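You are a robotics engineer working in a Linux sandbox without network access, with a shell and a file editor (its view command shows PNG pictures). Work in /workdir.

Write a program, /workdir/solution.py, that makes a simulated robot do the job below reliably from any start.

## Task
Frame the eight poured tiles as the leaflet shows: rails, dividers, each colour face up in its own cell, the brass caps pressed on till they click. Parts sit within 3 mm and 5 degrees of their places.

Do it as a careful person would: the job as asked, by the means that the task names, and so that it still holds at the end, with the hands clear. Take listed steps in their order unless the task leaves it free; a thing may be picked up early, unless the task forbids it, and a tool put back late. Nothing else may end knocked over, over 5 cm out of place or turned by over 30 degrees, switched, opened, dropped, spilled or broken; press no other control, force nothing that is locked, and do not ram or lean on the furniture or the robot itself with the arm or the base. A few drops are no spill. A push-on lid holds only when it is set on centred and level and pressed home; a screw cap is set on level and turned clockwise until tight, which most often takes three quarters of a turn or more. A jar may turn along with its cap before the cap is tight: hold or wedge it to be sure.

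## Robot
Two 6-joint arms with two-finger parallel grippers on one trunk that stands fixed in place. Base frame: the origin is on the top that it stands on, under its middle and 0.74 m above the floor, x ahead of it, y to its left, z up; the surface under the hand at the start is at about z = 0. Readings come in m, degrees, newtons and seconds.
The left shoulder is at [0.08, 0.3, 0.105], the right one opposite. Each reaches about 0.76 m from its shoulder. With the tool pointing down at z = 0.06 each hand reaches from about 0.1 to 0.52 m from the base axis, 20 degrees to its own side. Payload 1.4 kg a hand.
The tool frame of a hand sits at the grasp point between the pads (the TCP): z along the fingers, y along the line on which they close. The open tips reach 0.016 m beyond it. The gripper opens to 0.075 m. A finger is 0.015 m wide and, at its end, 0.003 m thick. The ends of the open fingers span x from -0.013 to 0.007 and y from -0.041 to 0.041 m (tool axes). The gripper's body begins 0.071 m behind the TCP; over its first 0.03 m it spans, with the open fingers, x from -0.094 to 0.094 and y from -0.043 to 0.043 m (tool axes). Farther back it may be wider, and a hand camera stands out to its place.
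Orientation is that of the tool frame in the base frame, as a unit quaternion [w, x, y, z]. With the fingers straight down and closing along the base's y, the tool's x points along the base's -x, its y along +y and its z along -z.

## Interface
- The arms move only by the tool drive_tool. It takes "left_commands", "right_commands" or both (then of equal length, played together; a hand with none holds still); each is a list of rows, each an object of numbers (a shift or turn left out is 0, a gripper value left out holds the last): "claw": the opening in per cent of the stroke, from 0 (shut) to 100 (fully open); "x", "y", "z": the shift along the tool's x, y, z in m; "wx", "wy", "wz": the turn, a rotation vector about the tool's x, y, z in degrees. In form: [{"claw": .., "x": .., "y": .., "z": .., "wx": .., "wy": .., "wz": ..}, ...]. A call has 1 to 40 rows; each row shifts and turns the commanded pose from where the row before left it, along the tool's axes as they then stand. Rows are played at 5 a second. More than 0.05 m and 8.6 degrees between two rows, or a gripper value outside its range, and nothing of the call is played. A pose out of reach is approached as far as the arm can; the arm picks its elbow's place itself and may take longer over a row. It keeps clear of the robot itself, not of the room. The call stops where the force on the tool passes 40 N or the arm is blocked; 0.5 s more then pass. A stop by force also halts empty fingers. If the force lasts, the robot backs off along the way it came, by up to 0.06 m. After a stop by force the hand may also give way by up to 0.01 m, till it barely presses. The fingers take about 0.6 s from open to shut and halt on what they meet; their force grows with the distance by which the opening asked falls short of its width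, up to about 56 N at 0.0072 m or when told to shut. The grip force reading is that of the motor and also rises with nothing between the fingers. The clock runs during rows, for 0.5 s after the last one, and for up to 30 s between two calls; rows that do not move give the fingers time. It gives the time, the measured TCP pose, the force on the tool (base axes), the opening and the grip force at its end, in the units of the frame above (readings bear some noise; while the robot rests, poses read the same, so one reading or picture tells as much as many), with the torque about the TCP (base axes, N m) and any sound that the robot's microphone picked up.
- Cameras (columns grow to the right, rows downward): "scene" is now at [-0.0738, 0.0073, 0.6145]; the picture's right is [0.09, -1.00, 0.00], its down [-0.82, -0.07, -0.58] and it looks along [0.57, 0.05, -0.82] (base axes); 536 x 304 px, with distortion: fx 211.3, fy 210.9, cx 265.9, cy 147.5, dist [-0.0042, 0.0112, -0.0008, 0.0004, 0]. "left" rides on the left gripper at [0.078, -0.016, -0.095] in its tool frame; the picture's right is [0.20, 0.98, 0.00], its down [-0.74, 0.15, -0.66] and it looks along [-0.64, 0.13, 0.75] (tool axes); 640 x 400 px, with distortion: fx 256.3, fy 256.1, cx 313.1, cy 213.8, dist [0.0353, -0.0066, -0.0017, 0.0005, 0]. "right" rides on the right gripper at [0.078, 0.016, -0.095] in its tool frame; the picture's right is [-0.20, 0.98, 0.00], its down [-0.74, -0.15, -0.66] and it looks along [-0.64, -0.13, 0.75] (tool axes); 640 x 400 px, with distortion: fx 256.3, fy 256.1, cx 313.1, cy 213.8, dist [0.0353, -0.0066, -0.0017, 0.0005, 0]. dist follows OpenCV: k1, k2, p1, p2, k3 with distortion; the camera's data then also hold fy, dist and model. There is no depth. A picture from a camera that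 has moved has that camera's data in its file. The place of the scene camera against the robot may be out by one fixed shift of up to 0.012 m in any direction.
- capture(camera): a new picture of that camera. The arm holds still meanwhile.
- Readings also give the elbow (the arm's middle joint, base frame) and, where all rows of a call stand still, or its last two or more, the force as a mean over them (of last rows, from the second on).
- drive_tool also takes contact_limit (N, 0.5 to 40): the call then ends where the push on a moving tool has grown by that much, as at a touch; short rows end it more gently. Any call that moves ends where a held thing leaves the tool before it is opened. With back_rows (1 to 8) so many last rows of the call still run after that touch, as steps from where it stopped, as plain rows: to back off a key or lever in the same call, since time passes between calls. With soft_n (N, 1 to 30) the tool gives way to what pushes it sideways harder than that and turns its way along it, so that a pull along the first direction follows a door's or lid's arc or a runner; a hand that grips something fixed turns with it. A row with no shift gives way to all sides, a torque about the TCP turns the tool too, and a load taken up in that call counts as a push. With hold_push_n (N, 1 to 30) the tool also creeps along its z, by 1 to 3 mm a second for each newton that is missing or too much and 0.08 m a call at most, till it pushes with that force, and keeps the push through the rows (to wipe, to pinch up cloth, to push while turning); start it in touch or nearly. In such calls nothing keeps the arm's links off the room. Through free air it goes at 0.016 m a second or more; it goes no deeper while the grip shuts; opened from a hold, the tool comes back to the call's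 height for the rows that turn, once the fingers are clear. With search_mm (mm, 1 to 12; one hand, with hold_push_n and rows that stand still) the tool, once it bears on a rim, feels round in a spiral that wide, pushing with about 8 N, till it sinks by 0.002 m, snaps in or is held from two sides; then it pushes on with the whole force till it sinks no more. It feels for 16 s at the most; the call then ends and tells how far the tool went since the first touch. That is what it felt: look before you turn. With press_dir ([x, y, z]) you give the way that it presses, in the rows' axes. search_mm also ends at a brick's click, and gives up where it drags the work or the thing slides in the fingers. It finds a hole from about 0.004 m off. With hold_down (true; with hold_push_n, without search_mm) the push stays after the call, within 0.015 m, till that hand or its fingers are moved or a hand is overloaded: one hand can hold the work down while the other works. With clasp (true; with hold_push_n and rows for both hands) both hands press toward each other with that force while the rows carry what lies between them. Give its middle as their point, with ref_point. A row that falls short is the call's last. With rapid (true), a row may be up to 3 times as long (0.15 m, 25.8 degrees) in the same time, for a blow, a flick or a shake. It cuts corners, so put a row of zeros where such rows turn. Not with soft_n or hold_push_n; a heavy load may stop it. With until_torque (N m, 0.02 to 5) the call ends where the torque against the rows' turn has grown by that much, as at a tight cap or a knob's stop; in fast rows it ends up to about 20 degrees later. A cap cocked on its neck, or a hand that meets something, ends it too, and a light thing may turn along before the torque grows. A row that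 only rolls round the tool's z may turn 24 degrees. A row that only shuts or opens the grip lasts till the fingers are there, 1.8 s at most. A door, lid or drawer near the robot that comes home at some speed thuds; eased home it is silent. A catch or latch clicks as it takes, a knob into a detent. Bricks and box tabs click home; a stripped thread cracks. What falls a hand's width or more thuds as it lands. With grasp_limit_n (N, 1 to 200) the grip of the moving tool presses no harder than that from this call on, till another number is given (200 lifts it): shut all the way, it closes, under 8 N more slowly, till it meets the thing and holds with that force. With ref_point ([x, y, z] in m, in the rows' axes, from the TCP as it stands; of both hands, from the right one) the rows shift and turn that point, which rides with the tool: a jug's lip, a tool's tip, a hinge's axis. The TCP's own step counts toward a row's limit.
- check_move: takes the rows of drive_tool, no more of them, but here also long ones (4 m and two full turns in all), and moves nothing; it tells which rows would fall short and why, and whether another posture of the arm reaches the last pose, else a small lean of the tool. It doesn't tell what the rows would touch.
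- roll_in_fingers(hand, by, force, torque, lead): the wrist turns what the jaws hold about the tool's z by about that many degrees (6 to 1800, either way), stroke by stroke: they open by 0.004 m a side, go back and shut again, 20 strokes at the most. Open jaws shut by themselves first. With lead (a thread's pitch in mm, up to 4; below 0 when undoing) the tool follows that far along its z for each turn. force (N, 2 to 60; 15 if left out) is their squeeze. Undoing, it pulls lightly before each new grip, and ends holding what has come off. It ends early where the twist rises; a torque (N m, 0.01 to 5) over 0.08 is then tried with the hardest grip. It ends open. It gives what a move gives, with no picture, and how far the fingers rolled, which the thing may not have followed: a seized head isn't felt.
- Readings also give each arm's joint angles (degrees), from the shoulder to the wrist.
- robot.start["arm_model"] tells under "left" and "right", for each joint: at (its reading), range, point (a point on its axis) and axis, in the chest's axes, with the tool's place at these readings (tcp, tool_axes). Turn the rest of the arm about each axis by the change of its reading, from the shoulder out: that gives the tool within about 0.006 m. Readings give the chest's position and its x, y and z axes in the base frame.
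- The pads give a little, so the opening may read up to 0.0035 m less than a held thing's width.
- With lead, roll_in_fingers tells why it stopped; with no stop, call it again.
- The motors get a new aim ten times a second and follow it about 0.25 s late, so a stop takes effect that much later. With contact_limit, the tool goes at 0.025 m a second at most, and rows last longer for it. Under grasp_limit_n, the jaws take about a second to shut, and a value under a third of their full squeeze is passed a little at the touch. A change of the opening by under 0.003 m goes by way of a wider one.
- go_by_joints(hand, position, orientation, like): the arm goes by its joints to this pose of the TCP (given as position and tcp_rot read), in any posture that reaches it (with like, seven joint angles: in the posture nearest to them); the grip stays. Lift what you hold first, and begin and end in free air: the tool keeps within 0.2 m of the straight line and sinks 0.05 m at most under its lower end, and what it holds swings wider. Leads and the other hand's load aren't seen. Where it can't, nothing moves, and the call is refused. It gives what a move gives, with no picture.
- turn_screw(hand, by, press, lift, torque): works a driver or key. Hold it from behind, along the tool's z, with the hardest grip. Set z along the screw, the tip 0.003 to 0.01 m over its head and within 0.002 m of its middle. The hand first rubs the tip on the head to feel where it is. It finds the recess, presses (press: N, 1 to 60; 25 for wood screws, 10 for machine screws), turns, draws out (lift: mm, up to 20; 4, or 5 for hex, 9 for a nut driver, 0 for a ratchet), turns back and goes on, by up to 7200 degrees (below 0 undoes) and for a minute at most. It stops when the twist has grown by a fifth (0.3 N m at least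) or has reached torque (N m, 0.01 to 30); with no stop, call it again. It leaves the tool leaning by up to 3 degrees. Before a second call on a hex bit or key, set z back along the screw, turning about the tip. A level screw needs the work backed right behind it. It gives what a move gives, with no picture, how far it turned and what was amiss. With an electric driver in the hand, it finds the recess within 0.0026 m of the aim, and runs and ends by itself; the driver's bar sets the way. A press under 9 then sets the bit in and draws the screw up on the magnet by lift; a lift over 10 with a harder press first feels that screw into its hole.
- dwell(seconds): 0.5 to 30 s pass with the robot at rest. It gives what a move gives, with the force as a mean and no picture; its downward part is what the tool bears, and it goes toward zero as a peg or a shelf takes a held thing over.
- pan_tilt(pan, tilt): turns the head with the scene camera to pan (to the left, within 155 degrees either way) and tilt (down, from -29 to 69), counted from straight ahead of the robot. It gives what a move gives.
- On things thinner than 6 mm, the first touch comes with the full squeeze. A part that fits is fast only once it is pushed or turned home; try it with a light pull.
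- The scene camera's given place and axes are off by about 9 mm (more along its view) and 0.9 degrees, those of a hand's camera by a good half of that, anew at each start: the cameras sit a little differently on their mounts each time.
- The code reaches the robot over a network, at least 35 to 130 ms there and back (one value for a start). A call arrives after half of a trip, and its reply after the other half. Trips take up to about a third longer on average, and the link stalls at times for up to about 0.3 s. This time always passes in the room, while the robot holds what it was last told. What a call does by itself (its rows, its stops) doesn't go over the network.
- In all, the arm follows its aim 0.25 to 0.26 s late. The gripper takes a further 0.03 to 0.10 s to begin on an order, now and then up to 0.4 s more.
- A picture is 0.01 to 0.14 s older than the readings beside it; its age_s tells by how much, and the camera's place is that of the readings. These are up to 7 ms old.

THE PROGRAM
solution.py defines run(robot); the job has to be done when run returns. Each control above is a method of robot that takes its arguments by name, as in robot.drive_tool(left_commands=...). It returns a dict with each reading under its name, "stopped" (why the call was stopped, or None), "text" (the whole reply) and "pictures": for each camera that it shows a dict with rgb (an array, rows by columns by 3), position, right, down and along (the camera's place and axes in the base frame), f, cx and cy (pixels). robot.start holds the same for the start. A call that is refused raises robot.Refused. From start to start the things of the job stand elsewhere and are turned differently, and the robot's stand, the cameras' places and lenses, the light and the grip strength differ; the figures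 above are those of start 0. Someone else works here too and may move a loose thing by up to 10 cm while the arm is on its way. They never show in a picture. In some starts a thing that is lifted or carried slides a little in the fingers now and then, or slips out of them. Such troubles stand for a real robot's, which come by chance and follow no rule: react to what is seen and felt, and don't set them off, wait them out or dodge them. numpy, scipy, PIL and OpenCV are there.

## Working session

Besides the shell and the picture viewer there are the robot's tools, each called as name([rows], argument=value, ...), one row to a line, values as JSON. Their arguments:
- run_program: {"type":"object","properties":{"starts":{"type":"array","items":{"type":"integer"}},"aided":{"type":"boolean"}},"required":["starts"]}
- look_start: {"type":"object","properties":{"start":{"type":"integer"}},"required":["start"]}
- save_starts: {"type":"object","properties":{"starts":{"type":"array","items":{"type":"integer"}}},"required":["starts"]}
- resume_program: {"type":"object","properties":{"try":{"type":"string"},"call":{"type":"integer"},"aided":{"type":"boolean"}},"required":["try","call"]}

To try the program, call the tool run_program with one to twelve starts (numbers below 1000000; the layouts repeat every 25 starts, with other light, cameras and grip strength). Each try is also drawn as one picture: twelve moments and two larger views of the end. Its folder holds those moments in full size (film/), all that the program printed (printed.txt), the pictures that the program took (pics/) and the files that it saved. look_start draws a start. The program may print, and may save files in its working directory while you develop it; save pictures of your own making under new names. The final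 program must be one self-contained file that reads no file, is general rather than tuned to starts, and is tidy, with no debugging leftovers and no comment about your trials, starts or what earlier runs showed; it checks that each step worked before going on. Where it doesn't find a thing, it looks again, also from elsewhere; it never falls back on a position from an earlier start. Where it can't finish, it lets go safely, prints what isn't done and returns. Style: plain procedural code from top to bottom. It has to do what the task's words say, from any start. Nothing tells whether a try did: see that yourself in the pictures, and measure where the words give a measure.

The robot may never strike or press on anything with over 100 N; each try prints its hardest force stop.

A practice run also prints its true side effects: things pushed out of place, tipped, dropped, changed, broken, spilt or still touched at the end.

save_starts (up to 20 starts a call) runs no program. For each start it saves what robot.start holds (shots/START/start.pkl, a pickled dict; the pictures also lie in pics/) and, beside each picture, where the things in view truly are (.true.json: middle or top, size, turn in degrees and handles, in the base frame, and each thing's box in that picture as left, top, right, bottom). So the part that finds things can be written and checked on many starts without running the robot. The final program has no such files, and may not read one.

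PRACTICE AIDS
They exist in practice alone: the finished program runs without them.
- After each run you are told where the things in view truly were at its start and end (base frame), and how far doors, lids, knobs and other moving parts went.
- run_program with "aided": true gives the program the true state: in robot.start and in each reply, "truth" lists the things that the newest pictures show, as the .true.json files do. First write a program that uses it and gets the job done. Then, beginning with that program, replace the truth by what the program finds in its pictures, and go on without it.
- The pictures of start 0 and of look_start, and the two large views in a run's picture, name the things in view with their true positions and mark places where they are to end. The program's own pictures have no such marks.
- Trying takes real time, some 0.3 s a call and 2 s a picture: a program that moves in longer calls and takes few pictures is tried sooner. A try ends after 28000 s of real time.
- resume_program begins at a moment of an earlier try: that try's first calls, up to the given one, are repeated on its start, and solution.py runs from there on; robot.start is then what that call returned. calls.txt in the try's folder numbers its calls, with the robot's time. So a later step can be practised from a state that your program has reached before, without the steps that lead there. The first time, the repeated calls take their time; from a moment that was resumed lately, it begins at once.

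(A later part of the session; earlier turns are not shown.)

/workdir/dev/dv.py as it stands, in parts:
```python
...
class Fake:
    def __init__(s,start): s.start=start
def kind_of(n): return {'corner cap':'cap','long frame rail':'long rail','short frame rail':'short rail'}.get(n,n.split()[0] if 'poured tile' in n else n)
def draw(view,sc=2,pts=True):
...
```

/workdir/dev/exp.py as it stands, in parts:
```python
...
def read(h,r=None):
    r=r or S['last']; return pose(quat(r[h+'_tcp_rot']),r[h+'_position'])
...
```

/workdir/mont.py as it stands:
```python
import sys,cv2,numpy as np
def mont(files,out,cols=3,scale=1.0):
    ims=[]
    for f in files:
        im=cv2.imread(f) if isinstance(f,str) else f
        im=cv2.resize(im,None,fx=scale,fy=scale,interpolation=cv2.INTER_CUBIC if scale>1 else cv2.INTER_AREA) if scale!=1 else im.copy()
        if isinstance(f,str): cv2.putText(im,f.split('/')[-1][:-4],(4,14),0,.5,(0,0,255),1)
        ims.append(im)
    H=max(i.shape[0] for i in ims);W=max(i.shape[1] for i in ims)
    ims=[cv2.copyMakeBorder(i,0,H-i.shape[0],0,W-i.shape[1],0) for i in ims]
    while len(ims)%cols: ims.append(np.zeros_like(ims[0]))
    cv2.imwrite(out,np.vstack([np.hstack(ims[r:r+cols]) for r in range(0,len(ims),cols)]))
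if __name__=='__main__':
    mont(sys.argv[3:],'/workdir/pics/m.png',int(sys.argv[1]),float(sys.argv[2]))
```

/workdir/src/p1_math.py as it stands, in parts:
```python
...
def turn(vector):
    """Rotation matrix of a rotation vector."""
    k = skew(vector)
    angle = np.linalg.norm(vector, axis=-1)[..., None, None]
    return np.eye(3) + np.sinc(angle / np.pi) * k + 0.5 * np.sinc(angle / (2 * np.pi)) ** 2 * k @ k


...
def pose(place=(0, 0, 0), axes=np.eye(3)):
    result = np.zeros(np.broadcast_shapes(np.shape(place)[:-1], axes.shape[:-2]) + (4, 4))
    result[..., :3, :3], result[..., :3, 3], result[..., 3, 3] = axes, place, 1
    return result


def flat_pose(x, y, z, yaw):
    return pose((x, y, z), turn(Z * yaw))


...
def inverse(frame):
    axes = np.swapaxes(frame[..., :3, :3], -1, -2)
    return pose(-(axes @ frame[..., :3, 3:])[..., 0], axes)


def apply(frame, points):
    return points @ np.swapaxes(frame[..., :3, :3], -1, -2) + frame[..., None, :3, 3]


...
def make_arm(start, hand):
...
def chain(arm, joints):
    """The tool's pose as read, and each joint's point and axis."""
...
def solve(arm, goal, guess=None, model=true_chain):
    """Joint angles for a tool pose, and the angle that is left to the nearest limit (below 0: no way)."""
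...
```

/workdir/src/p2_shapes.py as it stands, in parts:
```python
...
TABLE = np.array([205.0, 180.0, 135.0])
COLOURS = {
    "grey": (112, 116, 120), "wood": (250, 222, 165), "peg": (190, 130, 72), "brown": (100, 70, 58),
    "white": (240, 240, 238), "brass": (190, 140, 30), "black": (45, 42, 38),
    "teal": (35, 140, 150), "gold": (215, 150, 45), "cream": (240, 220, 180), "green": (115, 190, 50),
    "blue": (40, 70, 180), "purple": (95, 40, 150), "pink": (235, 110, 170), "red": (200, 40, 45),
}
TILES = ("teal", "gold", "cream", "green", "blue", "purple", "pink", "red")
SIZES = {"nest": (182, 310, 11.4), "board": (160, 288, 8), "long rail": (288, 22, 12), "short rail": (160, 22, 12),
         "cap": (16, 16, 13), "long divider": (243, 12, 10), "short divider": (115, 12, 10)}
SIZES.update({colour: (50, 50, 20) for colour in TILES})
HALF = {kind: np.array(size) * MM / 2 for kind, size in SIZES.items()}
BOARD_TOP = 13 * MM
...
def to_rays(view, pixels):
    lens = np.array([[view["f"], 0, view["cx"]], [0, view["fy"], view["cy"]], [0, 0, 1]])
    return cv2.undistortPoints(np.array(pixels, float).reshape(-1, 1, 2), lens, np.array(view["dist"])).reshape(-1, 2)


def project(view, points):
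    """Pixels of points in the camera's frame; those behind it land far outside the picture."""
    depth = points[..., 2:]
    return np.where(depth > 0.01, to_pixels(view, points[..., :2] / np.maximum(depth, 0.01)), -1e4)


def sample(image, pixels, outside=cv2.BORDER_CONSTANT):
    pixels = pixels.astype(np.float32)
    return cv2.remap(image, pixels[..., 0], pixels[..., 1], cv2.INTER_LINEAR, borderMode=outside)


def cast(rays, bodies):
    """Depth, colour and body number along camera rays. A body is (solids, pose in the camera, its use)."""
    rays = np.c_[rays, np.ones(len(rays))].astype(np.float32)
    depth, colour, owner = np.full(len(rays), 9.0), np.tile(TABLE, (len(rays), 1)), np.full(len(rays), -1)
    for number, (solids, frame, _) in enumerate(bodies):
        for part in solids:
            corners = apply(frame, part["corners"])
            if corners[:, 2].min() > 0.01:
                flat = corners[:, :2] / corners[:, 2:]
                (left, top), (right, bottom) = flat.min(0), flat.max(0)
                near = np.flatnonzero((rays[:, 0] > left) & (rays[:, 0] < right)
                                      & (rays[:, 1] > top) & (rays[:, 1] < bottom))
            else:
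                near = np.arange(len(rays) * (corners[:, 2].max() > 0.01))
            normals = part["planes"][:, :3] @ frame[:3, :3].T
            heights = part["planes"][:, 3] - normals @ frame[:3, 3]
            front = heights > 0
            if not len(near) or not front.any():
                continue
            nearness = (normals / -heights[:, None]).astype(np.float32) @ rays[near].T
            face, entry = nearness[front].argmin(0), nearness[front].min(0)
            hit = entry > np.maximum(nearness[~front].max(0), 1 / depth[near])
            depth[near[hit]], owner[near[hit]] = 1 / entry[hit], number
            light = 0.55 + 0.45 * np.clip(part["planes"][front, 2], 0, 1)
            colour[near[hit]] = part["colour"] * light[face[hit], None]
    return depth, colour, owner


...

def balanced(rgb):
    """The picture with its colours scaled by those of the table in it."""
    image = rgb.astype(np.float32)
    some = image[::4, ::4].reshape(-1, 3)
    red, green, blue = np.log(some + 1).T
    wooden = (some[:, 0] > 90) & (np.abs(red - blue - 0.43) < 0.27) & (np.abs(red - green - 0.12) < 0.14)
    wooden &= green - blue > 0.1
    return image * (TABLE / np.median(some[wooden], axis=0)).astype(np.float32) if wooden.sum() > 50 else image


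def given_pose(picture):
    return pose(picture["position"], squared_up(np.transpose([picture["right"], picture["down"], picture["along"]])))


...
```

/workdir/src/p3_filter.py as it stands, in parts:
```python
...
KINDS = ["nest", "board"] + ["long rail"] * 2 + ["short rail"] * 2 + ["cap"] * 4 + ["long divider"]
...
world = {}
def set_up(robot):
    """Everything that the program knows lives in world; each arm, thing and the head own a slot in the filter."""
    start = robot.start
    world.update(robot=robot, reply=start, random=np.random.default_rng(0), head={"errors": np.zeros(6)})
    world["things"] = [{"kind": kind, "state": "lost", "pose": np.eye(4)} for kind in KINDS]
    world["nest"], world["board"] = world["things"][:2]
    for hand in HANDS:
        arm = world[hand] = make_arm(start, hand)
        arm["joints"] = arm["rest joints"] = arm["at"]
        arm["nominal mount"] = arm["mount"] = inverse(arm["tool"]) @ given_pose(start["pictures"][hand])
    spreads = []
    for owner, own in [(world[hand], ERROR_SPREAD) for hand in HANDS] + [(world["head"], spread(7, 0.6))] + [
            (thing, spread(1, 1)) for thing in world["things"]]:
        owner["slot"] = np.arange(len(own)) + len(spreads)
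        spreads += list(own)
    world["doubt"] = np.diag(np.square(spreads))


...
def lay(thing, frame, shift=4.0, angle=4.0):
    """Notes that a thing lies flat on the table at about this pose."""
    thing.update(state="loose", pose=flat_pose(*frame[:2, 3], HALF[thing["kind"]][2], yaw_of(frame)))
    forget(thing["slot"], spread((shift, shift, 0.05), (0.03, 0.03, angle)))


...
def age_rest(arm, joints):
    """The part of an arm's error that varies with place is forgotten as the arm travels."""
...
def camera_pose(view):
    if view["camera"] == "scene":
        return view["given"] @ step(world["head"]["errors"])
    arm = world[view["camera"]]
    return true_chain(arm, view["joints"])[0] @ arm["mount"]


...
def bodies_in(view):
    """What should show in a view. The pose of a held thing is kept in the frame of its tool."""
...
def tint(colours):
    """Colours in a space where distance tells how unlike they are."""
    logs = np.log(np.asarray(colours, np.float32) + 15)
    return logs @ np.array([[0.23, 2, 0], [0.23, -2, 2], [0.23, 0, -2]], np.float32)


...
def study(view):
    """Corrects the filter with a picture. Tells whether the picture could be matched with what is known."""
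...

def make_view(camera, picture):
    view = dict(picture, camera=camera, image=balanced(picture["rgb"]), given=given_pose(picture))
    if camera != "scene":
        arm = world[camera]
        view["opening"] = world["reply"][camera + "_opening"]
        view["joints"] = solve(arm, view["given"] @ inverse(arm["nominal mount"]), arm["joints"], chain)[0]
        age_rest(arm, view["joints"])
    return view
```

View /workdir/pics/m.png

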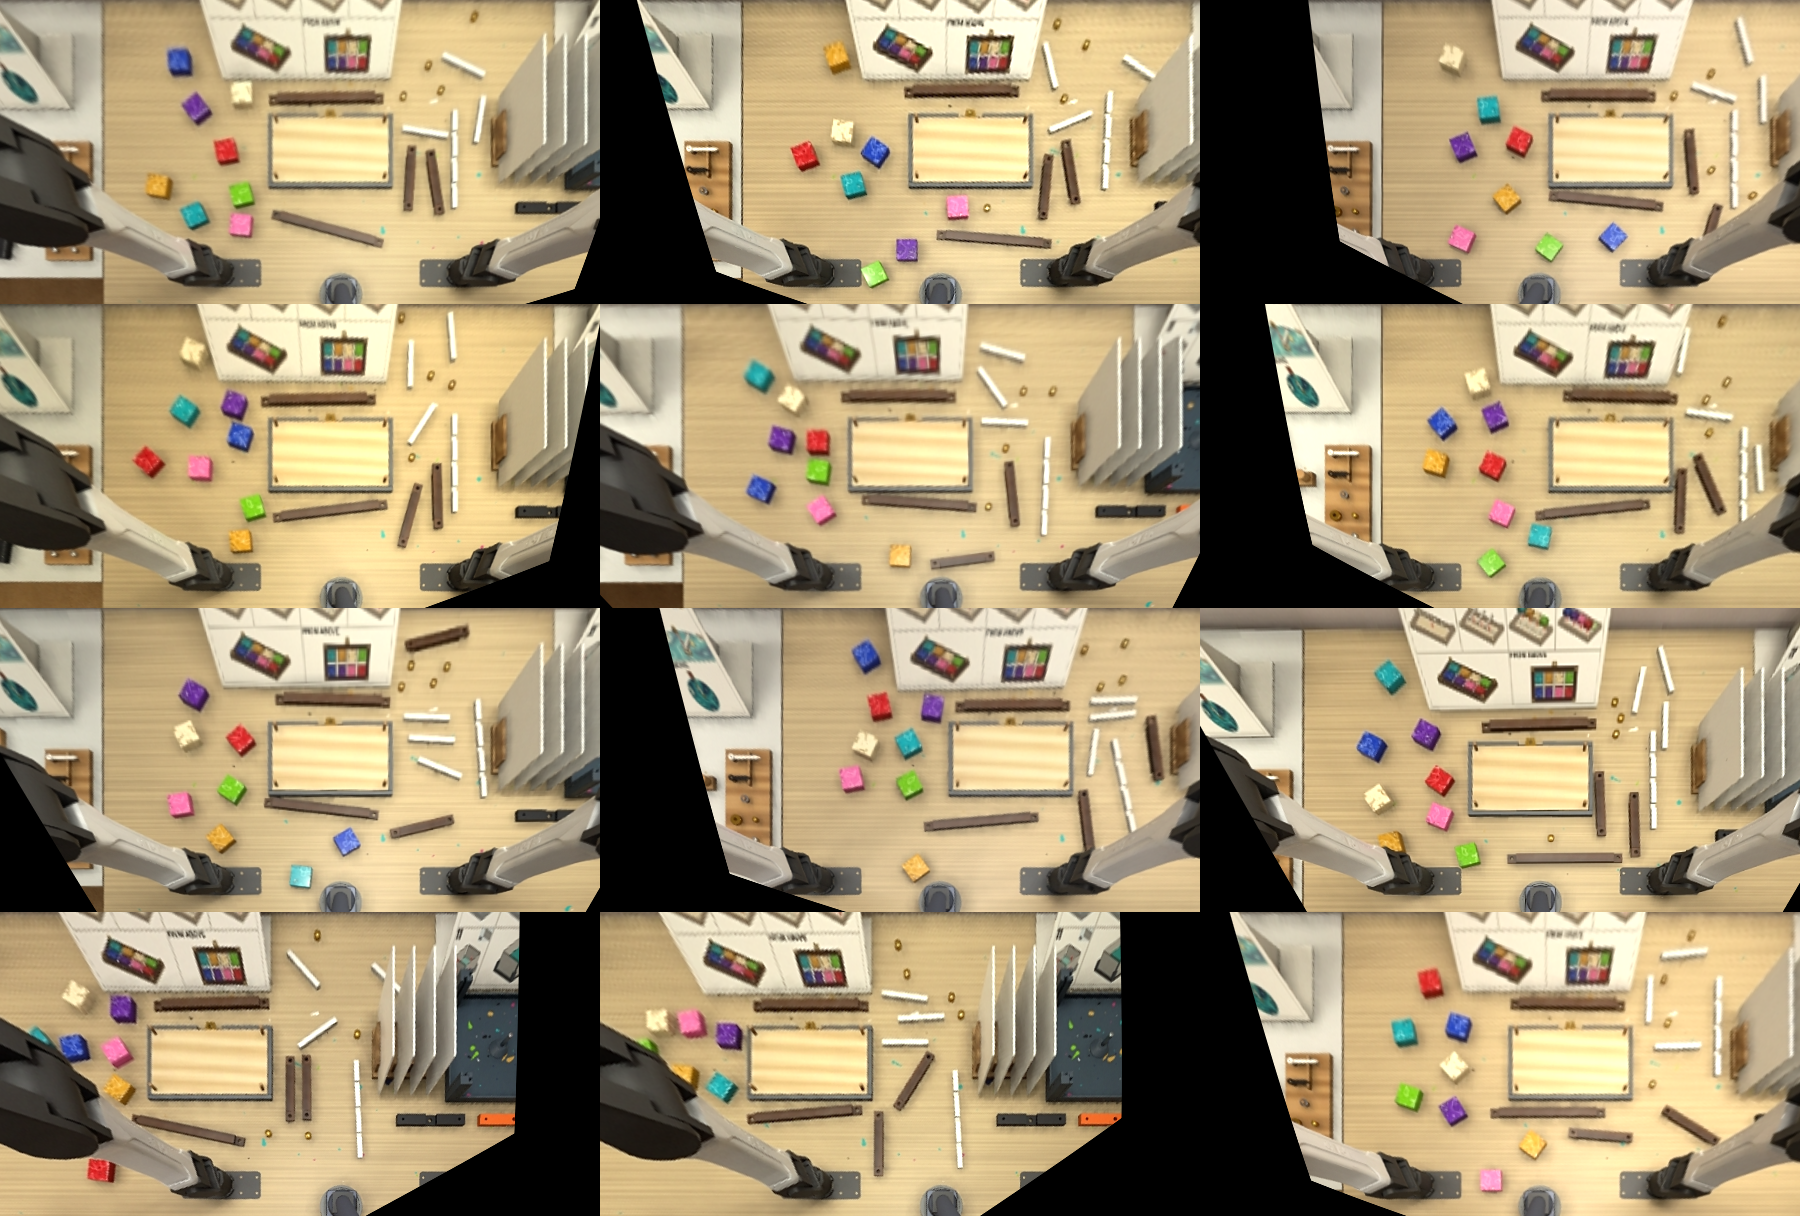

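```bash
cd /workdir; cat > t.py <<'E'
exec(open('dev/dv.py').read())
st=pickle.load(open('shots/0/start.pkl','rb'));A=make_arm(st,'right')
rs=np.arange(.40,.72,.005)
for z in(.002,.03):
 for roll in(0,10,20):
  print('tip z',z,'roll',roll)
  for yaw in(0,30,45,60,75,90,105):
    row=[]
    for pitch in(-40,-30,-15,0,15,30,40,50):
        R=turn(Z*yaw*DEG)@turn(-Y*pitch*DEG)@turn(-X*roll*DEG)@DOWN
        G=pose(np.c_[.06+rs,-.3+0*rs,z+0*rs],R)@pose((-.001,0,-.016))
        q,m=solve(A,G);ok=m>2*DEG;row.append(rs[ok].max() if ok.any() else 0)
    print('  yaw',yaw,(np.array(row)*1000).round().astype(int))
E
export OPENBLAS_NUM_THREADS=1; python3 t.py
```

```text
tip z 0.002 roll 0
  yaw 0 [  0   0   0 460 535 605 650 695]
  yaw 30 [  0   0   0 465 530 590 630 670]
  yaw 45 [  0   0 405 475 525 575 610 640]
  yaw 60 [  0   0 430 480 520 555 575 595]
  yaw 75 [  0 425 460 480 515 530 535 545]
  yaw 90 [460 480 490 500 500   0   0   0]
  yaw 105 [400   0   0   0   0   0   0   0]
tip z 0.002 roll 10
  yaw 0 [  0   0   0 460 530 600 645 690]
  yaw 30 [  0   0 415 490 550 615 655 690]
  yaw 45 [  0   0 450 505 560 610 640 675]
  yaw 60 [  0 405 485 525 560 595 620 640]
  yaw 75 [455 480 520 520 560 575 590 600]
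  yaw 90 [535 520 535 535 555 555 550 540]
  yaw 105 [0 0 0 0 0 0 0 0]
tip z 0.002 roll 20
  yaw 0 [  0   0   0 455 525 595 640 680]
  yaw 30 [  0   0 445 510 570 630 670 705]
  yaw 45 [  0 415 475 540 590 640 670 700]
  yaw 60 [445 470 520 565 600 635 660 680]
  yaw 75 [510 540 565 585 605 625 635 645]
  yaw 90 [540 595 600 600 605 600 600 600]
  yaw 105 [0 0 0 0 0 0 0 0]
tip z 0.03 roll 0
  yaw 0 [  0   0   0 445 525 595 645 685]
  yaw 30 [  0   0   0 450 520 580 625 665]
  yaw 45 [  0   0   0 460 515 565 600 630]
  yaw 60 [  0   0 415 465 510 545 565 590]
  yaw 75 [  0 405 445 470 500 515 525 530]
  yaw 90 [455 470 480 490 485   0   0   0]
  yaw 105 [0 0 0 0 0 0 0 0]
tip z 0.03 roll 10
  yaw 0 [  0   0   0 445 520 595 640 685]
  yaw 30 [  0   0   0 480 540 605 645 685]
  yaw 45 [  0   0 430 495 550 600 635 665]
  yaw 60 [  0   0 470 515 550 590 610 635]
  yaw 75 [445 470 490 530 550 570 580 590]
  yaw 90 [515 510 525 545 545 540 540 530]
  yaw 105 [0 0 0 0 0 0 0 0]
tip z 0.03 roll 20
  yaw 0 [  0   0   0 440 515 585 630 675]
  yaw 30 [  0   0 425 500 560 625 665 700]
  yaw 45 [  0   0 465 530 580 630 665 695]
  yaw 60 [420 470 510 555 590 630 650 675]
  yaw 75 [490 530 550 575 595 615 630 640]
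  yaw 90 [525 555 570 595 595 595 590 590]
  yaw 105 [0 0 0 0 0 0 0 0]
```

```bash
cd /workdir/src; python3 - <<'E'
s=open('p2_shapes.py').read()
a=s.index('COLOURS = {');b=s.index('TILES =')
s=s[:a]+'''COLOURS = {
    "grey": (120, 122, 121), "wood": (240, 220, 155), "peg": (190, 130, 72), "brown": (108, 82, 62),
    "white": (250, 250, 238), "brass": (190, 140, 30), "black": (45, 42, 38),
    "teal": (47, 170, 174), "gold": (238, 175, 62), "cream": (252, 242, 195), "green": (136, 212, 47),
    "blue": (70, 90, 182), "purple": (108, 58, 145), "pink": (255, 130, 178), "red": (212, 56, 53),
}
SIDE_LIGHT = np.array([0.55, 0.49, 0.42])
'''+s[b:]
s=s.replace('''            light = 0.55 + 0.45 * np.clip(part["planes"][front, 2], 0, 1)
            colour[near[hit]] = part["colour"] * light[face[hit], None]
''','''            light = SIDE_LIGHT + (1 - SIDE_LIGHT) * np.clip(part["planes"][front, 2:3], 0, 1)
            colour[near[hit]] = part["colour"] * light[face[hit]]
''')
open('p2_shapes.py','w').write(s)
E
cat > p4_find.py <<'E'


# ---------------------------------------------------------------- finding things

KIND_COLOUR = {"nest": "grey", "long rail": "brown", "short rail": "brown", "long divider": "white",
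               "short divider": "white", "cap": "brass", **{colour: colour for colour in TILES}}
# The parts lie within this reach of the nest: (x from, x to, y from, y to).
KIT_AREA = np.array([-0.42, 0.38, -0.53, 0.53])
CELL = 2 * MM
MAP_CORNER, MAP_SIZE = np.array([-0.2, -1.2]), (550, 1200)


def make_palette():
    """Names and tints of what a pixel may show: the top of a part, the table, or something else."""
    entries = [("table", TABLE * light) for light in (0.68, 0.78, 0.88, 1.0, 1.12)]
    entries += [("table", (205, 172, 112)), ("table", (212, 190, 152)), ("other", COLOURS["black"]),
                ("other", (75, 73, 70)), ("other", COLOURS["wood"]), ("other", (170, 160, 140))]
    entries += [("brass", colour) for colour in ((133, 90, 16), (142, 108, 50), (185, 140, 45), (95, 66, 18))]
    entries += [("brown", (138, 112, 98)), ("white", (212, 210, 198))]
    for name in TILES + ("grey", "brown", "white"):
        top = np.array(COLOURS[name], float)
        entries += [(name, top * light) for light in (0.85, 1.0, 1.1)]
        if name not in ("cream", "grey", "brown", "white"):
            entries += [(name, top * 0.8 + 55), (name, top * 1.1 - 30)]
        if name not in ("cream", "white", "gold"):
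            entries.append(("other", top * SIDE_LIGHT * 0.85))
    return np.array([name for name, _ in entries]), tint([colour for _, colour in entries])


PALETTE_NAMES, PALETTE = make_palette()


def unhidden(view):
    """The pixels that the robot itself does not cover."""
    clear = np.ones(view["image"].shape[:2], np.uint8)
    for solids, frame, use in bodies_in(view):
        for part in solids * (use is None or use["state"] in HANDS):
            points = apply(frame, part["edges"][:, :3])
            pixels = project(view, points[points[:, 2] > 0.012]).astype(np.int32)
            cv2.fillConvexPoly(clear, cv2.convexHull(pixels), 0) if len(pixels) else None
    for hand in HANDS * (view["camera"] == "scene"):
        tool, points, _ = chain(world[hand], world[hand]["joints"])
        corners = np.vstack([points[0] * (1, 1, 0), points, tool[:3, 3]])
        for point in apply(inverse(camera_pose(view)), np.linspace(corners[:-1], corners[1:], 12).reshape(-1, 3)):
            radius = 0.045 * view["f"] * np.linalg.norm(point) / max(point[2], 0.05) ** 2
            cv2.circle(clear, project(view, point).astype(int).tolist(), int(radius), 0, -1)
    return clear


def chance_of(view, name):
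    """For each pixel the chance that it shows this colour, and whether it is seen at all."""
    if "chances" not in view:
        tints = tint(cv2.GaussianBlur(view["image"], (0, 0), 0.3 if view["camera"] == "scene" else 1.2))
        distances = (tints ** 2).sum(-1, keepdims=True) - 2 * tints @ PALETTE.T + (PALETTE ** 2).sum(-1)
        nearest = {key: distances[..., PALETTE_NAMES == key].min(-1) for key in set(PALETTE_NAMES)}
        lowest = distances.min(-1)
        odds = {key: np.exp(np.maximum((lowest - distance) / 0.012, -30)) for key, distance in nearest.items()}
        odds["other"] += np.exp(np.clip((lowest - 0.6) / 0.05, -30, 30))
        view["chances"] = {key: value / sum(odds.values()) for key, value in odds.items()}
        view["seen"] = view.get("seen", unhidden(view)).astype(np.float32)
    return np.dstack([view["chances"][name] * view["seen"], view["seen"]])


def from_above(view, image, corner, size, height):
    """An image of a view laid out on the plane at this height; rows run along x and columns along y."""
    points = np.dstack([corner + np.stack(np.indices(size), -1) * CELL, np.full(size, height)])
    camera = camera_pose(view)
    steep = np.linalg.norm(points - camera[:3, 3], axis=-1) < 3.5 * (camera[2, 3] - height)
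    return sample(image, np.where(steep[..., None], project(view, apply(inverse(camera), points)), -1e4))


def templates(kind, yaw):
    """Weights over the top of a thing and over a band around it."""
    length, width = HALF[kind][:2]
    reach = int((np.hypot(length, width) + 0.014) / CELL)
    x, y = np.meshgrid(*[np.arange(-reach, reach + 1) * CELL] * 2, indexing="ij")
    along, across = np.abs(x * np.cos(yaw) + y * np.sin(yaw)), np.abs(y * np.cos(yaw) - x * np.sin(yaw))
    outside = np.hypot(x, y) - length if kind == "cap" else np.maximum(along - length, across - width)
    inside = np.clip(-outside / CELL + 0.3, 0, 1) * (outside > (-0.009 if kind == "nest" else -1))
    band = (outside > (0.006 if kind == "cap" else 0.003)) & (outside < 0.011) | (
        (kind == "nest") & (outside < -0.015) & (outside > -0.025))
    band = band * np.where((along > length) & (across < width) & (length > 2 * width), 4.0, 1.0)
    return (inside / inside.sum()).astype(np.float32), (band / band.sum()).astype(np.float32)


def spot(view, kind, area):
    """Places in an area where a view shows a thing of this kind that is not yet known, as (score, pose)."""
    corner, size = area[::2], tuple(((area[1::2] - area[::2]) / CELL).astype(int))
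    top = HALF[kind][2] * (1 if kind == "cap" else 2)
    chance, seen = cv2.split(from_above(view, chance_of(view, KIND_COLOUR[kind]), corner, size, top))
    for thing in world["things"]:
        if thing["state"] in ("loose", "set"):
            cv2.fillConvexPoly(chance, footprint(thing, corner, 0.003), 0)
    rows, columns = np.nonzero(cv2.blur(chance, (3, 3)) > 0.5)
    if not len(rows):
        return []
    pad = int(HALF[kind][0] / CELL) + 8
    low = np.maximum([rows.min() - pad, columns.min() - pad], 0)
    chance, seen = (layer[low[0]:rows.max() + pad, low[1]:columns.max() + pad] for layer in (chance, seen))
    yaws = np.arange(0, symmetry(kind), 0.004 / HALF[kind][0])
    best, best_yaw = np.full(chance.shape, -1.0), np.zeros(chance.shape)
    for yaw in yaws[np.abs(np.sin(yaws)) < 0.5] if kind == "nest" else yaws:
        inside, band = templates(kind, yaw)
        score = cv2.filter2D(chance, -1, 1.6 * inside - band, borderType=cv2.BORDER_CONSTANT)
        score -= 0.6 * cv2.filter2D(seen, -1, inside, borderType=cv2.BORDER_CONSTANT)
        best_yaw[score > best], best = yaw, np.maximum(best, score)
    peaks = np.argwhere((best > 0.15) & (best >= cv2.dilate(best, np.ones((9, 9)))))
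    found = [(best[r, c], flat_pose(*(corner + (low + (r, c)) * CELL), HALF[kind][2], best_yaw[r, c])) for r, c in peaks]
    return sorted(found, key=lambda entry: -entry[0])


def symmetry(kind):
    """The least turn that leaves a thing looking the same."""
    return 15 * DEG if kind == "cap" else np.pi / 2 if kind in TILES else np.pi


def footprint(thing, corner, grow):
    points = apply(thing["pose"], (HALF[thing["kind"]] + grow) * [(1, 1, 0), (1, -1, 0), (-1, -1, 0), (-1, 1, 0)])
    return np.round((points[:, :2] - corner) / CELL).astype(np.int32)[:, ::-1]


def distance_to(things, points):
    """Distance from points to the nearest of these things, taken as boxes; below 0 inside one."""
    least = np.full(points.shape[:-1], 1.0)
    for thing in things:
        beyond = np.abs((points - thing["pose"][:3, 3]) @ thing["pose"][:3, :3]) - HALF[thing["kind"]]
        least = np.minimum(least, np.linalg.norm(np.maximum(beyond, 0), axis=-1) + np.minimum(beyond.max(-1), 0))
    return least


def standing(but=None):
    return [thing for thing in world["things"] if thing["state"] in ("loose", "set") and thing is not but]


def spine(kind):
    """Points along the middle of a thing, a half width short of its ends."""
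    return np.linspace(-1, 1, 15)[:, None] * X * (HALF[kind][0] - HALF[kind][1])


def kit_area():
    return KIT_AREA + np.repeat(world["nest"]["pose"][:2, 3], 2)


def find_lost(view, area, least=0.3, only=None):
    """Looks for the lost parts in a view, the long ones first. Tells whether any was found."""
    any_found = False
    for kind in KIND_COLOUR:
        lost = [thing for thing in world["things"] if thing["kind"] == kind and thing["state"] == "lost"
                and (only is None or thing is only)]
        for score, frame in spot(view, kind, area) if lost else []:
            free = distance_to(standing(), apply(frame, spine(kind))).min() > 0.5 * HALF[kind][1]
            if lost and free and score > least and not is_false(kind, frame):
                lay(lost.pop(0), frame, angle=0.003 / HALF[kind][0] / DEG)
                any_found = True
    return any_found


def is_false(kind, frame):
    """Whether a closer look has shown that no such part lies here."""
    return any(kind == other and np.linalg.norm(frame[:2, 3] - place) < 0.02 for other, place in world["false"])


def find_board(view):
    found = spot(view, "nest", np.array([0.0, 0.8, -0.8, 0.8]))
    if not found or found[0][0] < 0.3:
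        return False
    frame = found[0][1]
    frame = frame @ flat_pose(0, 0, 0, np.pi * (frame[0, 0] < 0))
    lay(world["nest"], frame, 0.01, 0.001)
    lay(world["board"], frame, 0.4, 0.15)
    world["board"]["pose"][2, 3] = BOARD_TOP - HALF["board"][2]
    world["nest"]["state"] = world["board"]["state"] = "set"
    return True


def map_table(view):
    """Adds the bare table that a view shows to the map; all else may be something tall."""
    bare = from_above(view, chance_of(view, "table"), MAP_CORNER, MAP_SIZE, 0.0)[..., 0] > 0.5
    world["bare"] |= cv2.morphologyEx(bare.astype(np.uint8), cv2.MORPH_OPEN, np.ones((7, 7)))
    for thing in standing():
        cv2.fillConvexPoly(world["bare"], footprint(thing, MAP_CORNER, 0.012), 1)
    for hand in HANDS:
        cv2.circle(world["bare"], ((world[hand]["points"][0, :2] - MAP_CORNER) / CELL).astype(int)[::-1], 70, 1, -1)
    cv2.circle(world["bare"], (-MAP_CORNER / CELL).astype(int)[::-1], 100, 1, -1)
    blocked = cv2.morphologyEx(1 - world["bare"], cv2.MORPH_OPEN, np.ones((13, 13)))
    world["room"] = CELL * (cv2.distanceTransform(1 - blocked, cv2.DIST_L2, 5)
                            - cv2.distanceTransform(blocked, cv2.DIST_L2, 5))


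def joined(views):
    """One view out of several from the same place, each pixel from the first that the robot does not cover."""
    whole = dict(views[0], image=views[0]["image"].copy(), seen=views[0]["seen"].copy())
    for view in views[1:]:
        new = view["seen"] > whole["seen"]
        whole["image"][new], whole["seen"][new] = view["image"][new], 1
    return whole
E
sed -i 's/head={"errors": np.zeros(6)})/head={"errors": np.zeros(6)},\n                 false=[], bare=np.zeros(MAP_SIZE, np.uint8))/' p3_filter.py
cd /workdir; cat > t.py <<'E'
exec(open('dev/dv.py').read())
ims=[]
for f in sorted(glob.glob('runs/007_*/log.pkl')):
    st,log=pickle.load(open(f,'rb'));set_up(Fake(st));t0=time.time()
    c,p,r,_=log[0];T={tuple(t['centre']):t for l in log for t in l[3]}.values()
    for h in HANDS: world[h]['joints']=np.radians(r[h+'_joint angles'])[JOINTS]
    v=make_view(c,p);sc=spot(v,'nest',np.array([0.0, 0.8, -0.8, 0.8]))[0][0];find_board(v);study(v);t1=time.time()
    _spot=spot;S={}
    def spot(v,k,a):
        F=_spot(v,k,a);n=KINDS.count(k);S[k]=f"{F[n-1][0] if len(F)>=n else 0:.2f}"+(f"/{F[n][0]:.2f}" if len(F)>n else '');return F
    find_lost(v,kit_area());spot=_spot;t2=time.time();study(v);map_table(v)
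    miss=[];er=[]
    for t in T:
        k=kind_of(t['name'])
        if k not in KINDS: continue
        d=min([np.linalg.norm(a['pose'][:2,3]-t['centre'][:2]) for a in standing() if a['kind']==k]+[1])
        miss+=[k]*int(d>.025)
    print(f[10:17],f'{sc:.2f} {t1-t0:.1f} {t2-t1:.1f}s',' '.join(S.values()),'MISS',miss,'lost',[a['kind'] for a in world['things'] if a['state']=='lost'],world['nest']['pose'][:2,3]*1000)
    im=from_above(v,v['image']*(.5+.5*v['seen'][...,None]),MAP_CORNER,MAP_SIZE,.008).clip(0,255).astype(np.uint8)[...,::-1].copy()
    im[world['room']<0]//=np.array([1,2,2],np.uint8)
    for a in standing(): cv2.polylines(im,[footprint(a,MAP_CORNER,.004)],True,(0,0,255))
    y=int((world['nest']['pose'][1,3]+1.2)/CELL);ims.append(im[90:480,y-290:y+290][::-1,::-1])
mont(ims,'pics/m.png',3,1)
E
export OPENBLAS_NUM_THREADS=1; python3 t.py
```

```text
Traceback (most recent call last):
  File "/workdir/t.py", line 7, in <module>
    v=make_view(c,p);sc=spot(v,'nest',np.array([0.0, 0.8, -0.8, 0.8]))[0][0];find_board(v);study(v);t1=time.time()
                        ~~~~~~~~~~~~~~~~~~~~~~~~~~~~~~~~~~~~~~~~~~~~~~^^^
IndexError: list index out of range
```

View /workdir/pics/m.png

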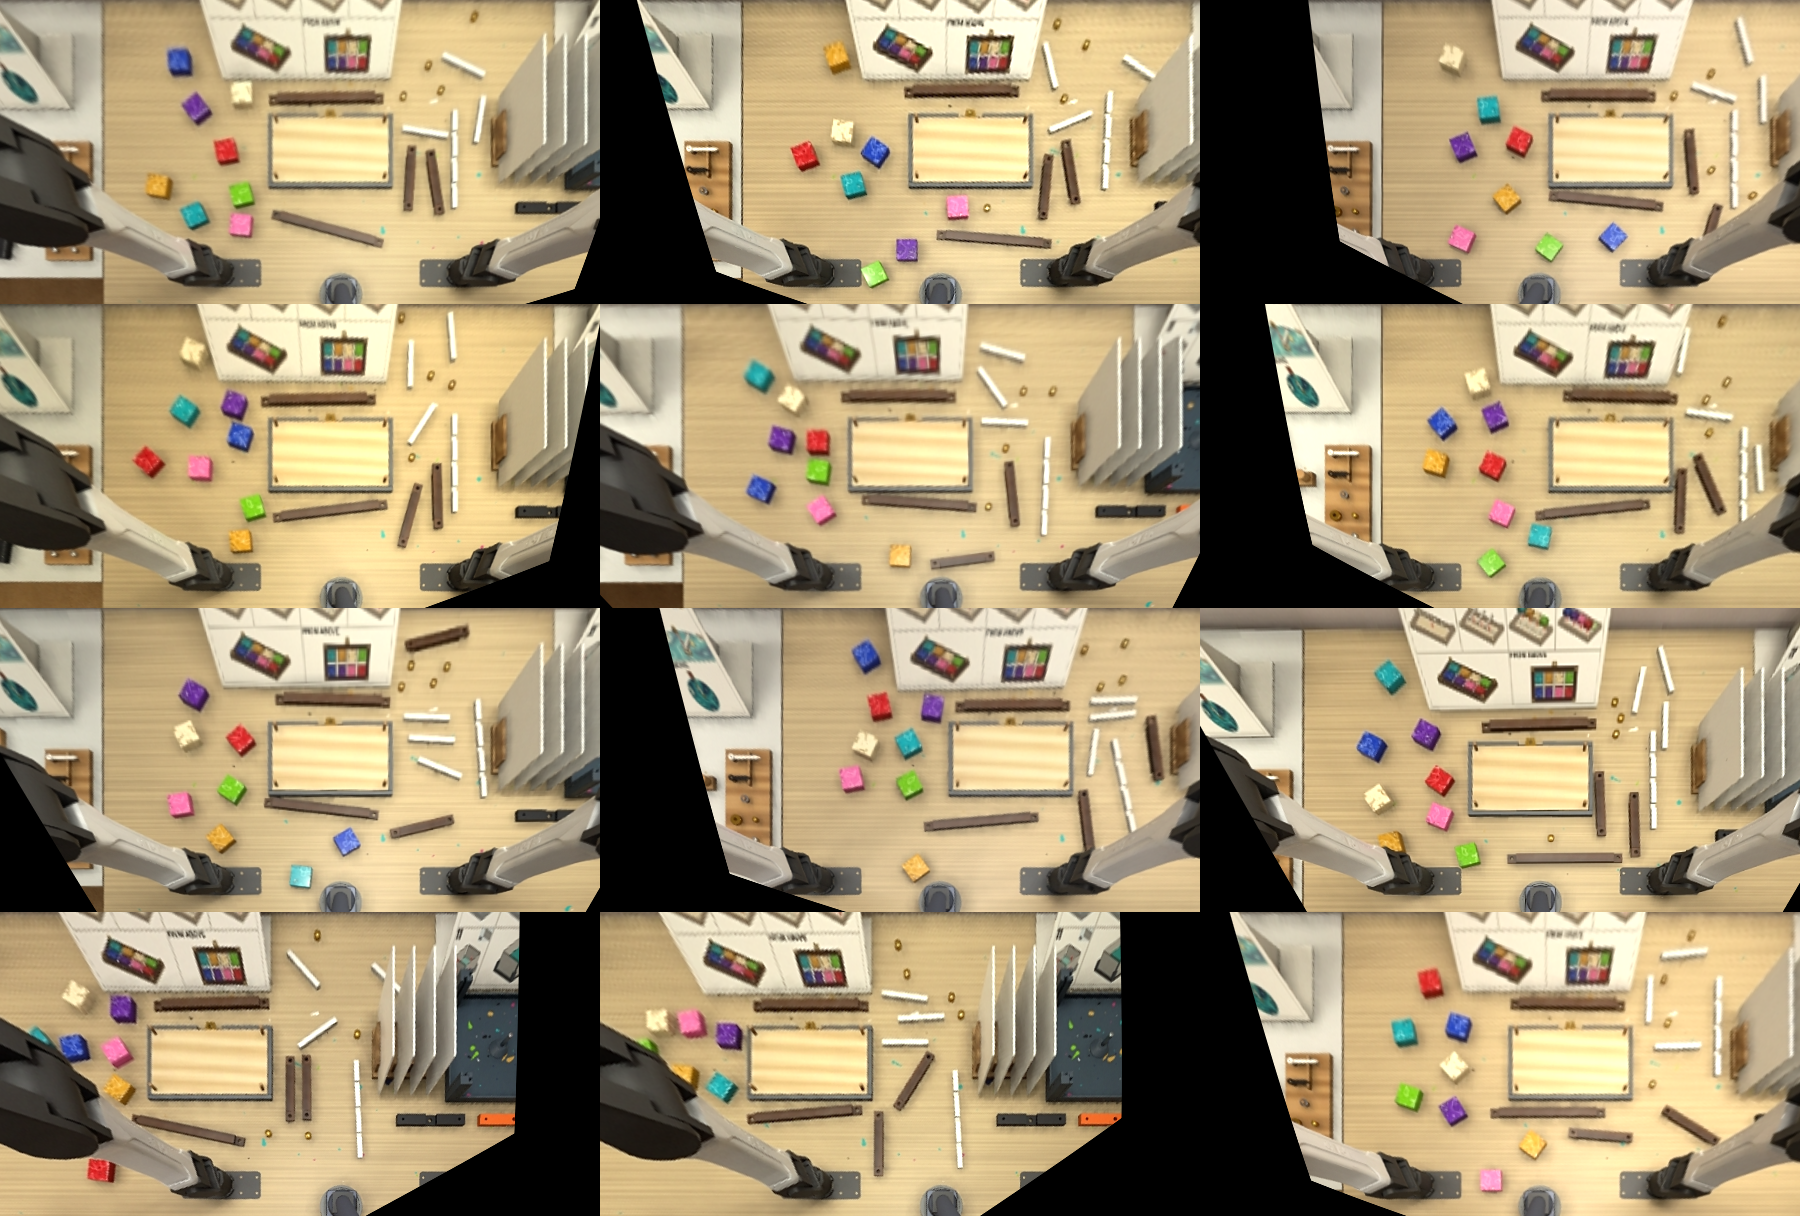

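```bash
cd /workdir; cat >> dev/dv.py <<'E'
def labels(v):
    chance_of(v,'table');C=dict(COLOURS,table=(200,200,200),other=(0,0,0),white=(255,255,255),grey=(0,255,255),cream=(255,255,0),brass=(255,0,255))
    return (sum(c[...,None]*np.array(C[k]) for k,c in v['chances'].items())*(.5+.5*v['seen'][...,None])).astype(np.uint8)[...,::-1]
E
cat > t2.py <<'E'
exec(open('dev/dv.py').read())
ims=[]
for f in sorted(glob.glob('runs/007_*/log.pkl'))[::3]:
    st,log=pickle.load(open(f,'rb'));set_up(Fake(st));c,p,r,_=log[0]
    for h in HANDS: world[h]['joints']=np.radians(r[h+'_joint angles'])[JOINTS]
    v=make_view(c,p);ims.append(labels(v))
mont(ims,'pics/m.png',2,1.5)
E
export OPENBLAS_NUM_THREADS=1; python3 t2.py && echo ok
```

```text
ok
```

View /workdir/pics/m.png

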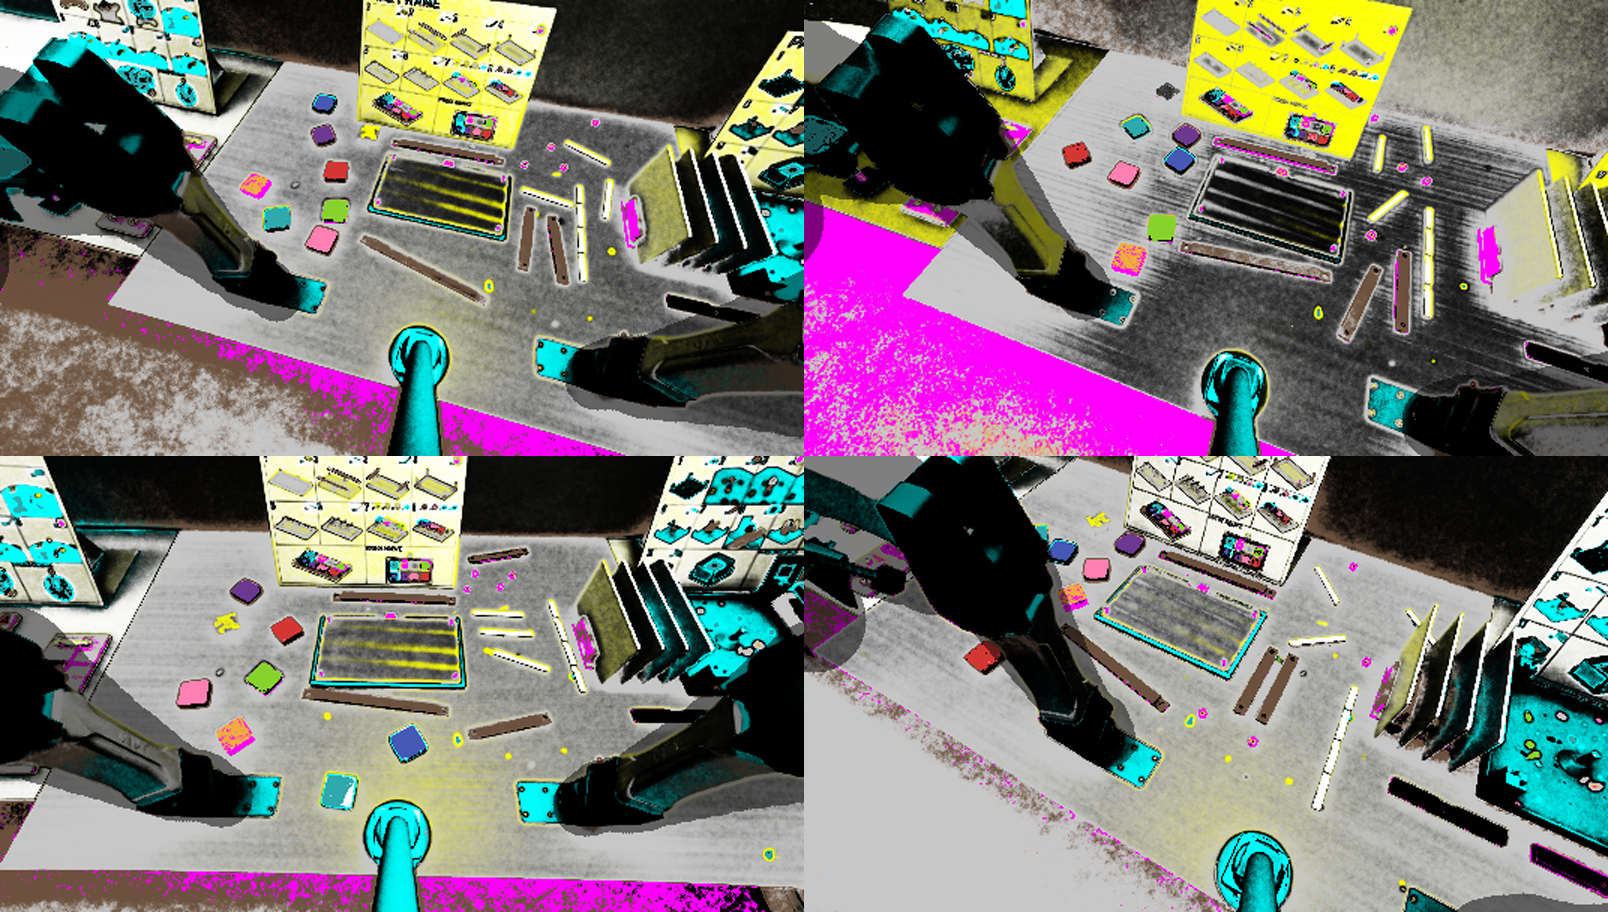

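```bash
cd /workdir/src; python3 - <<'E'
s=open('p2_shapes.py').read()
a=s.index('def balanced');b=s.index('def given_pose')
s=s[:a]+s[b:]
open('p2_shapes.py','w').write(s)
s=open('p3_filter.py').read()
a=s.index('def make_view')
s=s[:a]+'''def evenly_lit(view):
    """The picture, scaled smoothly so that the table and the board have their own colours all over it."""
    image = view["rgb"].astype(np.float32)
    height, width = image.shape[:2]
    x, y = np.meshgrid(np.linspace(-1, 1, width), np.linspace(-height / width, height / width, height))
    terms = np.dstack([np.ones_like(x), x, y, x * x, x * y, y * y])
    rays = to_rays(view, np.stack(np.meshgrid(np.arange(0, width, 6), np.arange(0, height, 6)), -1))
    _, colours, owners = cast(rays, bodies_in(view))
    camera = camera_pose(view)
    ways = np.c_[rays, np.ones(len(rays))] @ camera[:3, :3].T
    ground = camera[:2, 3] + ways[:, :2] * camera[2, 3] / np.maximum(-ways[:, 2:], 1e-3)
    middle = world["nest"]["pose"][1, 3]
    plain = (owners < 0) & (np.abs(ground - (0.35, middle)) < (0.35, 0.5)).all(1) | (colours == COLOURS["wood"]).all(1)
    some = image[::6, ::6].reshape(-1, 3)
    ratios = np.log((some + 1) / colours)
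    plain &= (np.ptp(ratios, axis=1) < 0.3) & (ratios.mean(1) > -0.7)
    if plain.sum() < 40:
        return image
    ratios, rows = ratios[plain], terms[::6, ::6].reshape(-1, 6)[plain]
    field = np.vstack([np.median(ratios, axis=0), np.zeros((5, 3))])
    for scatter in (0.2, 0.15, 0.1, 0.07, 0.07):
        weighted = rows.T / (1 + ((ratios - rows @ field) ** 2).sum(1) / scatter ** 2) ** 2
        field = np.linalg.solve(weighted @ rows + np.diag([0, 1, 1, 2, 2, 2]), weighted @ ratios)
    light = terms @ field
    bounded = np.clip(light.mean(2, keepdims=True), *np.percentile((rows @ field).mean(1), (1, 99)))
    return image / np.exp(bounded + np.median(rows @ field - (rows @ field).mean(1, keepdims=True), axis=0)).astype(np.float32)


def make_view(camera, picture):
    view = dict(picture, camera=camera, given=given_pose(picture))
    if camera != "scene":
        arm = world[camera]
        view["opening"] = world["reply"][camera + "_opening"]
        view["joints"] = solve(arm, view["given"] @ inverse(arm["nominal mount"]), arm["joints"], chain)[0]
        age_rest(arm, view["joints"])
    view["image"] = evenly_lit(view)
    return view
'''
open('p3_filter.py','w').write(s)
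s=open('p4_find.py').read()
s=s.replace('''("other", (75, 73, 70)), ("other", COLOURS["wood"]), ("other", (170, 160, 140))]''','''("other", (75, 73, 70)), ("other", (165, 158, 140))]''')
s=s.replace('KIND_COLOUR = {"nest": "grey"','KIND_COLOUR = {"nest": "dark"')
s=s.replace('''        view["seen"] = view.get''','''        contrast = tints - tint(TABLE)
        view["chances"]["dark"] = np.clip(-contrast[..., 0] / 0.12 - 0.5, 0, 1)
        view["chances"]["bare"] = (np.abs(contrast) < (0.075, 0.09, 0.14)).all(-1).astype(np.float32)
        view["seen"] = view.get''')
s=s.replace('chance_of(view, "table")','chance_of(view, "bare")')
s=s.replace('''for kind in KIND_COLOUR:
        lost''','''for kind in list(KIND_COLOUR)[1:]:
        lost''')
open('p4_find.py','w').write(s)
E
cd /workdir; sed -i "s/for k,c in v\['chances'\].items())/for k,c in v['chances'].items() if k in C)/" dev/dv.py; sed -i "s/    v=make_view(c,p);sc=\(.*\);study(v);t1/    v=make_view(c,p);sc=\1;study(v);v=make_view(c,p);t1/" t.py; export OPENBLAS_NUM_THREADS=1; python3 t.py
```

```text
tart100 0.44 2.0 8.0s 0.67/0.35 0.82/0.42 0.72/0.42 0.70/0.36 0.61/0.58 0.92 0.41 0.60 0.92 0.87 0.88 0.96 0.94 MISS ['teal', 'gold', 'cream', 'green', 'blue', 'purple', 'pink', 'red'] lost [] [386.  30.]
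tart101 0.64 1.9 7.3s 0.68/0.61 0.68/0.18 0.63/0.33 0.41/0.41 0.59/0.59 0.93 0.48 0.42 0.74 0.93 0.95 0.95 0.91 MISS ['short divider'] lost [] [360. -70.]
tart102 0.41 1.7 6.8s 0.69/0.20 0.28/0.24 0.52/0.38 0.40/0.39 0.48/0.47 0.92 0.66 0.00 0.93 0.89 0.91 0.96 0.90 MISS ['short rail', 'short divider', 'cream'] lost ['short rail', 'cream'] [ 374. -174.]
tart103 0.70 1.7 7.0s 0.67/0.56 0.81/0.59 0.80/0.44 0.79/0.44 0.58/0.58 0.84 0.48 0.00 0.90 0.93 0.90 0.96 0.86 MISS ['cream'] lost ['cream'] [358.  32.]
tart107 0.60 1.8 6.9s 0.65/0.42 0.76/0.74 0.77/0.30 0.54/0.38 0.62/0.48 0.83 0.39 0.28 0.91 0.88 0.88 0.96 0.87 MISS ['short rail', 'cream'] lost ['cream'] [366.  66.]
tart111 0.64 1.7 7.0s 0.65/0.49 0.56/0.52 0.40/0.33 0.39/0.38 0.54/0.53 0.92 0.52 0.34 0.92 0.90 0.89 0.95 0.87 MISS ['short rail', 'short rail', 'long divider', 'short divider', 'short divider', 'short divider'] lost [] [ 342. -184.]
tart112 0.66 1.8 7.7s 0.73/0.41 0.42/0.34 0.65/0.34 0.71/0.34 0.52/0.52 0.58 0.63 0.35 0.92 0.89 0.84 0.97 0.93 MISS ['short rail'] lost [] [366.  34.]
tart115 0.60 1.7 6.9s 0.68/0.36 0.62/0.30 0.27/0.25 0.32/0.29 0.55/0.53 0.92 0.76 0.40 0.93 0.86 0.91 0.95 0.90 MISS ['long divider', 'short divider', 'cap'] lost ['long divider'] [ 346. -164.]
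tart116 0.70 1.6 6.4s 0.72/0.56 0.82 0.75/0.41 0.72/0.46 0.54/0.53 0.88 0.39 0.52 0.94 0.85 0.93 0.95 0.90 MISS [] lost [] [322.  30.]
tart118 0.72 1.5 6.6s 0.61/0.55 0.82/0.74 0.82/0.45 0.48/0.44 0.46/0.45 0.00 0.25 0.38 0.00 0.74 0.92 0.89 0.86 MISS ['long rail', 'short divider', 'teal', 'gold', 'green', 'cap'] lost ['teal', 'gold', 'green'] [350. 328.]
tart119 0.45 1.4 6.3s 0.61/0.58 0.80/0.46 0.79/0.43 0.68/0.44 0.45/0.45 0.00 0.00 0.18 0.00 0.00 0.87 0.90 0.00 MISS ['long rail', 'short rail', 'long rail', 'short divider', 'teal', 'gold', 'cream', 'green', 'blue', 'purple', 'pink', 'red', 'cap'] lost ['teal', 'gold', 'cream', 'green', 'blue', 'red'] [330. 326.]
tart121 0.51 1.5 6.0s 0.68/0.39 0.60 0.71/0.34 0.64/0.40 0.55/0.54 0.93 0.80 0.64 0.91 0.90 0.91 0.96 0.90 MISS [] lost [] [362. -78.]
```

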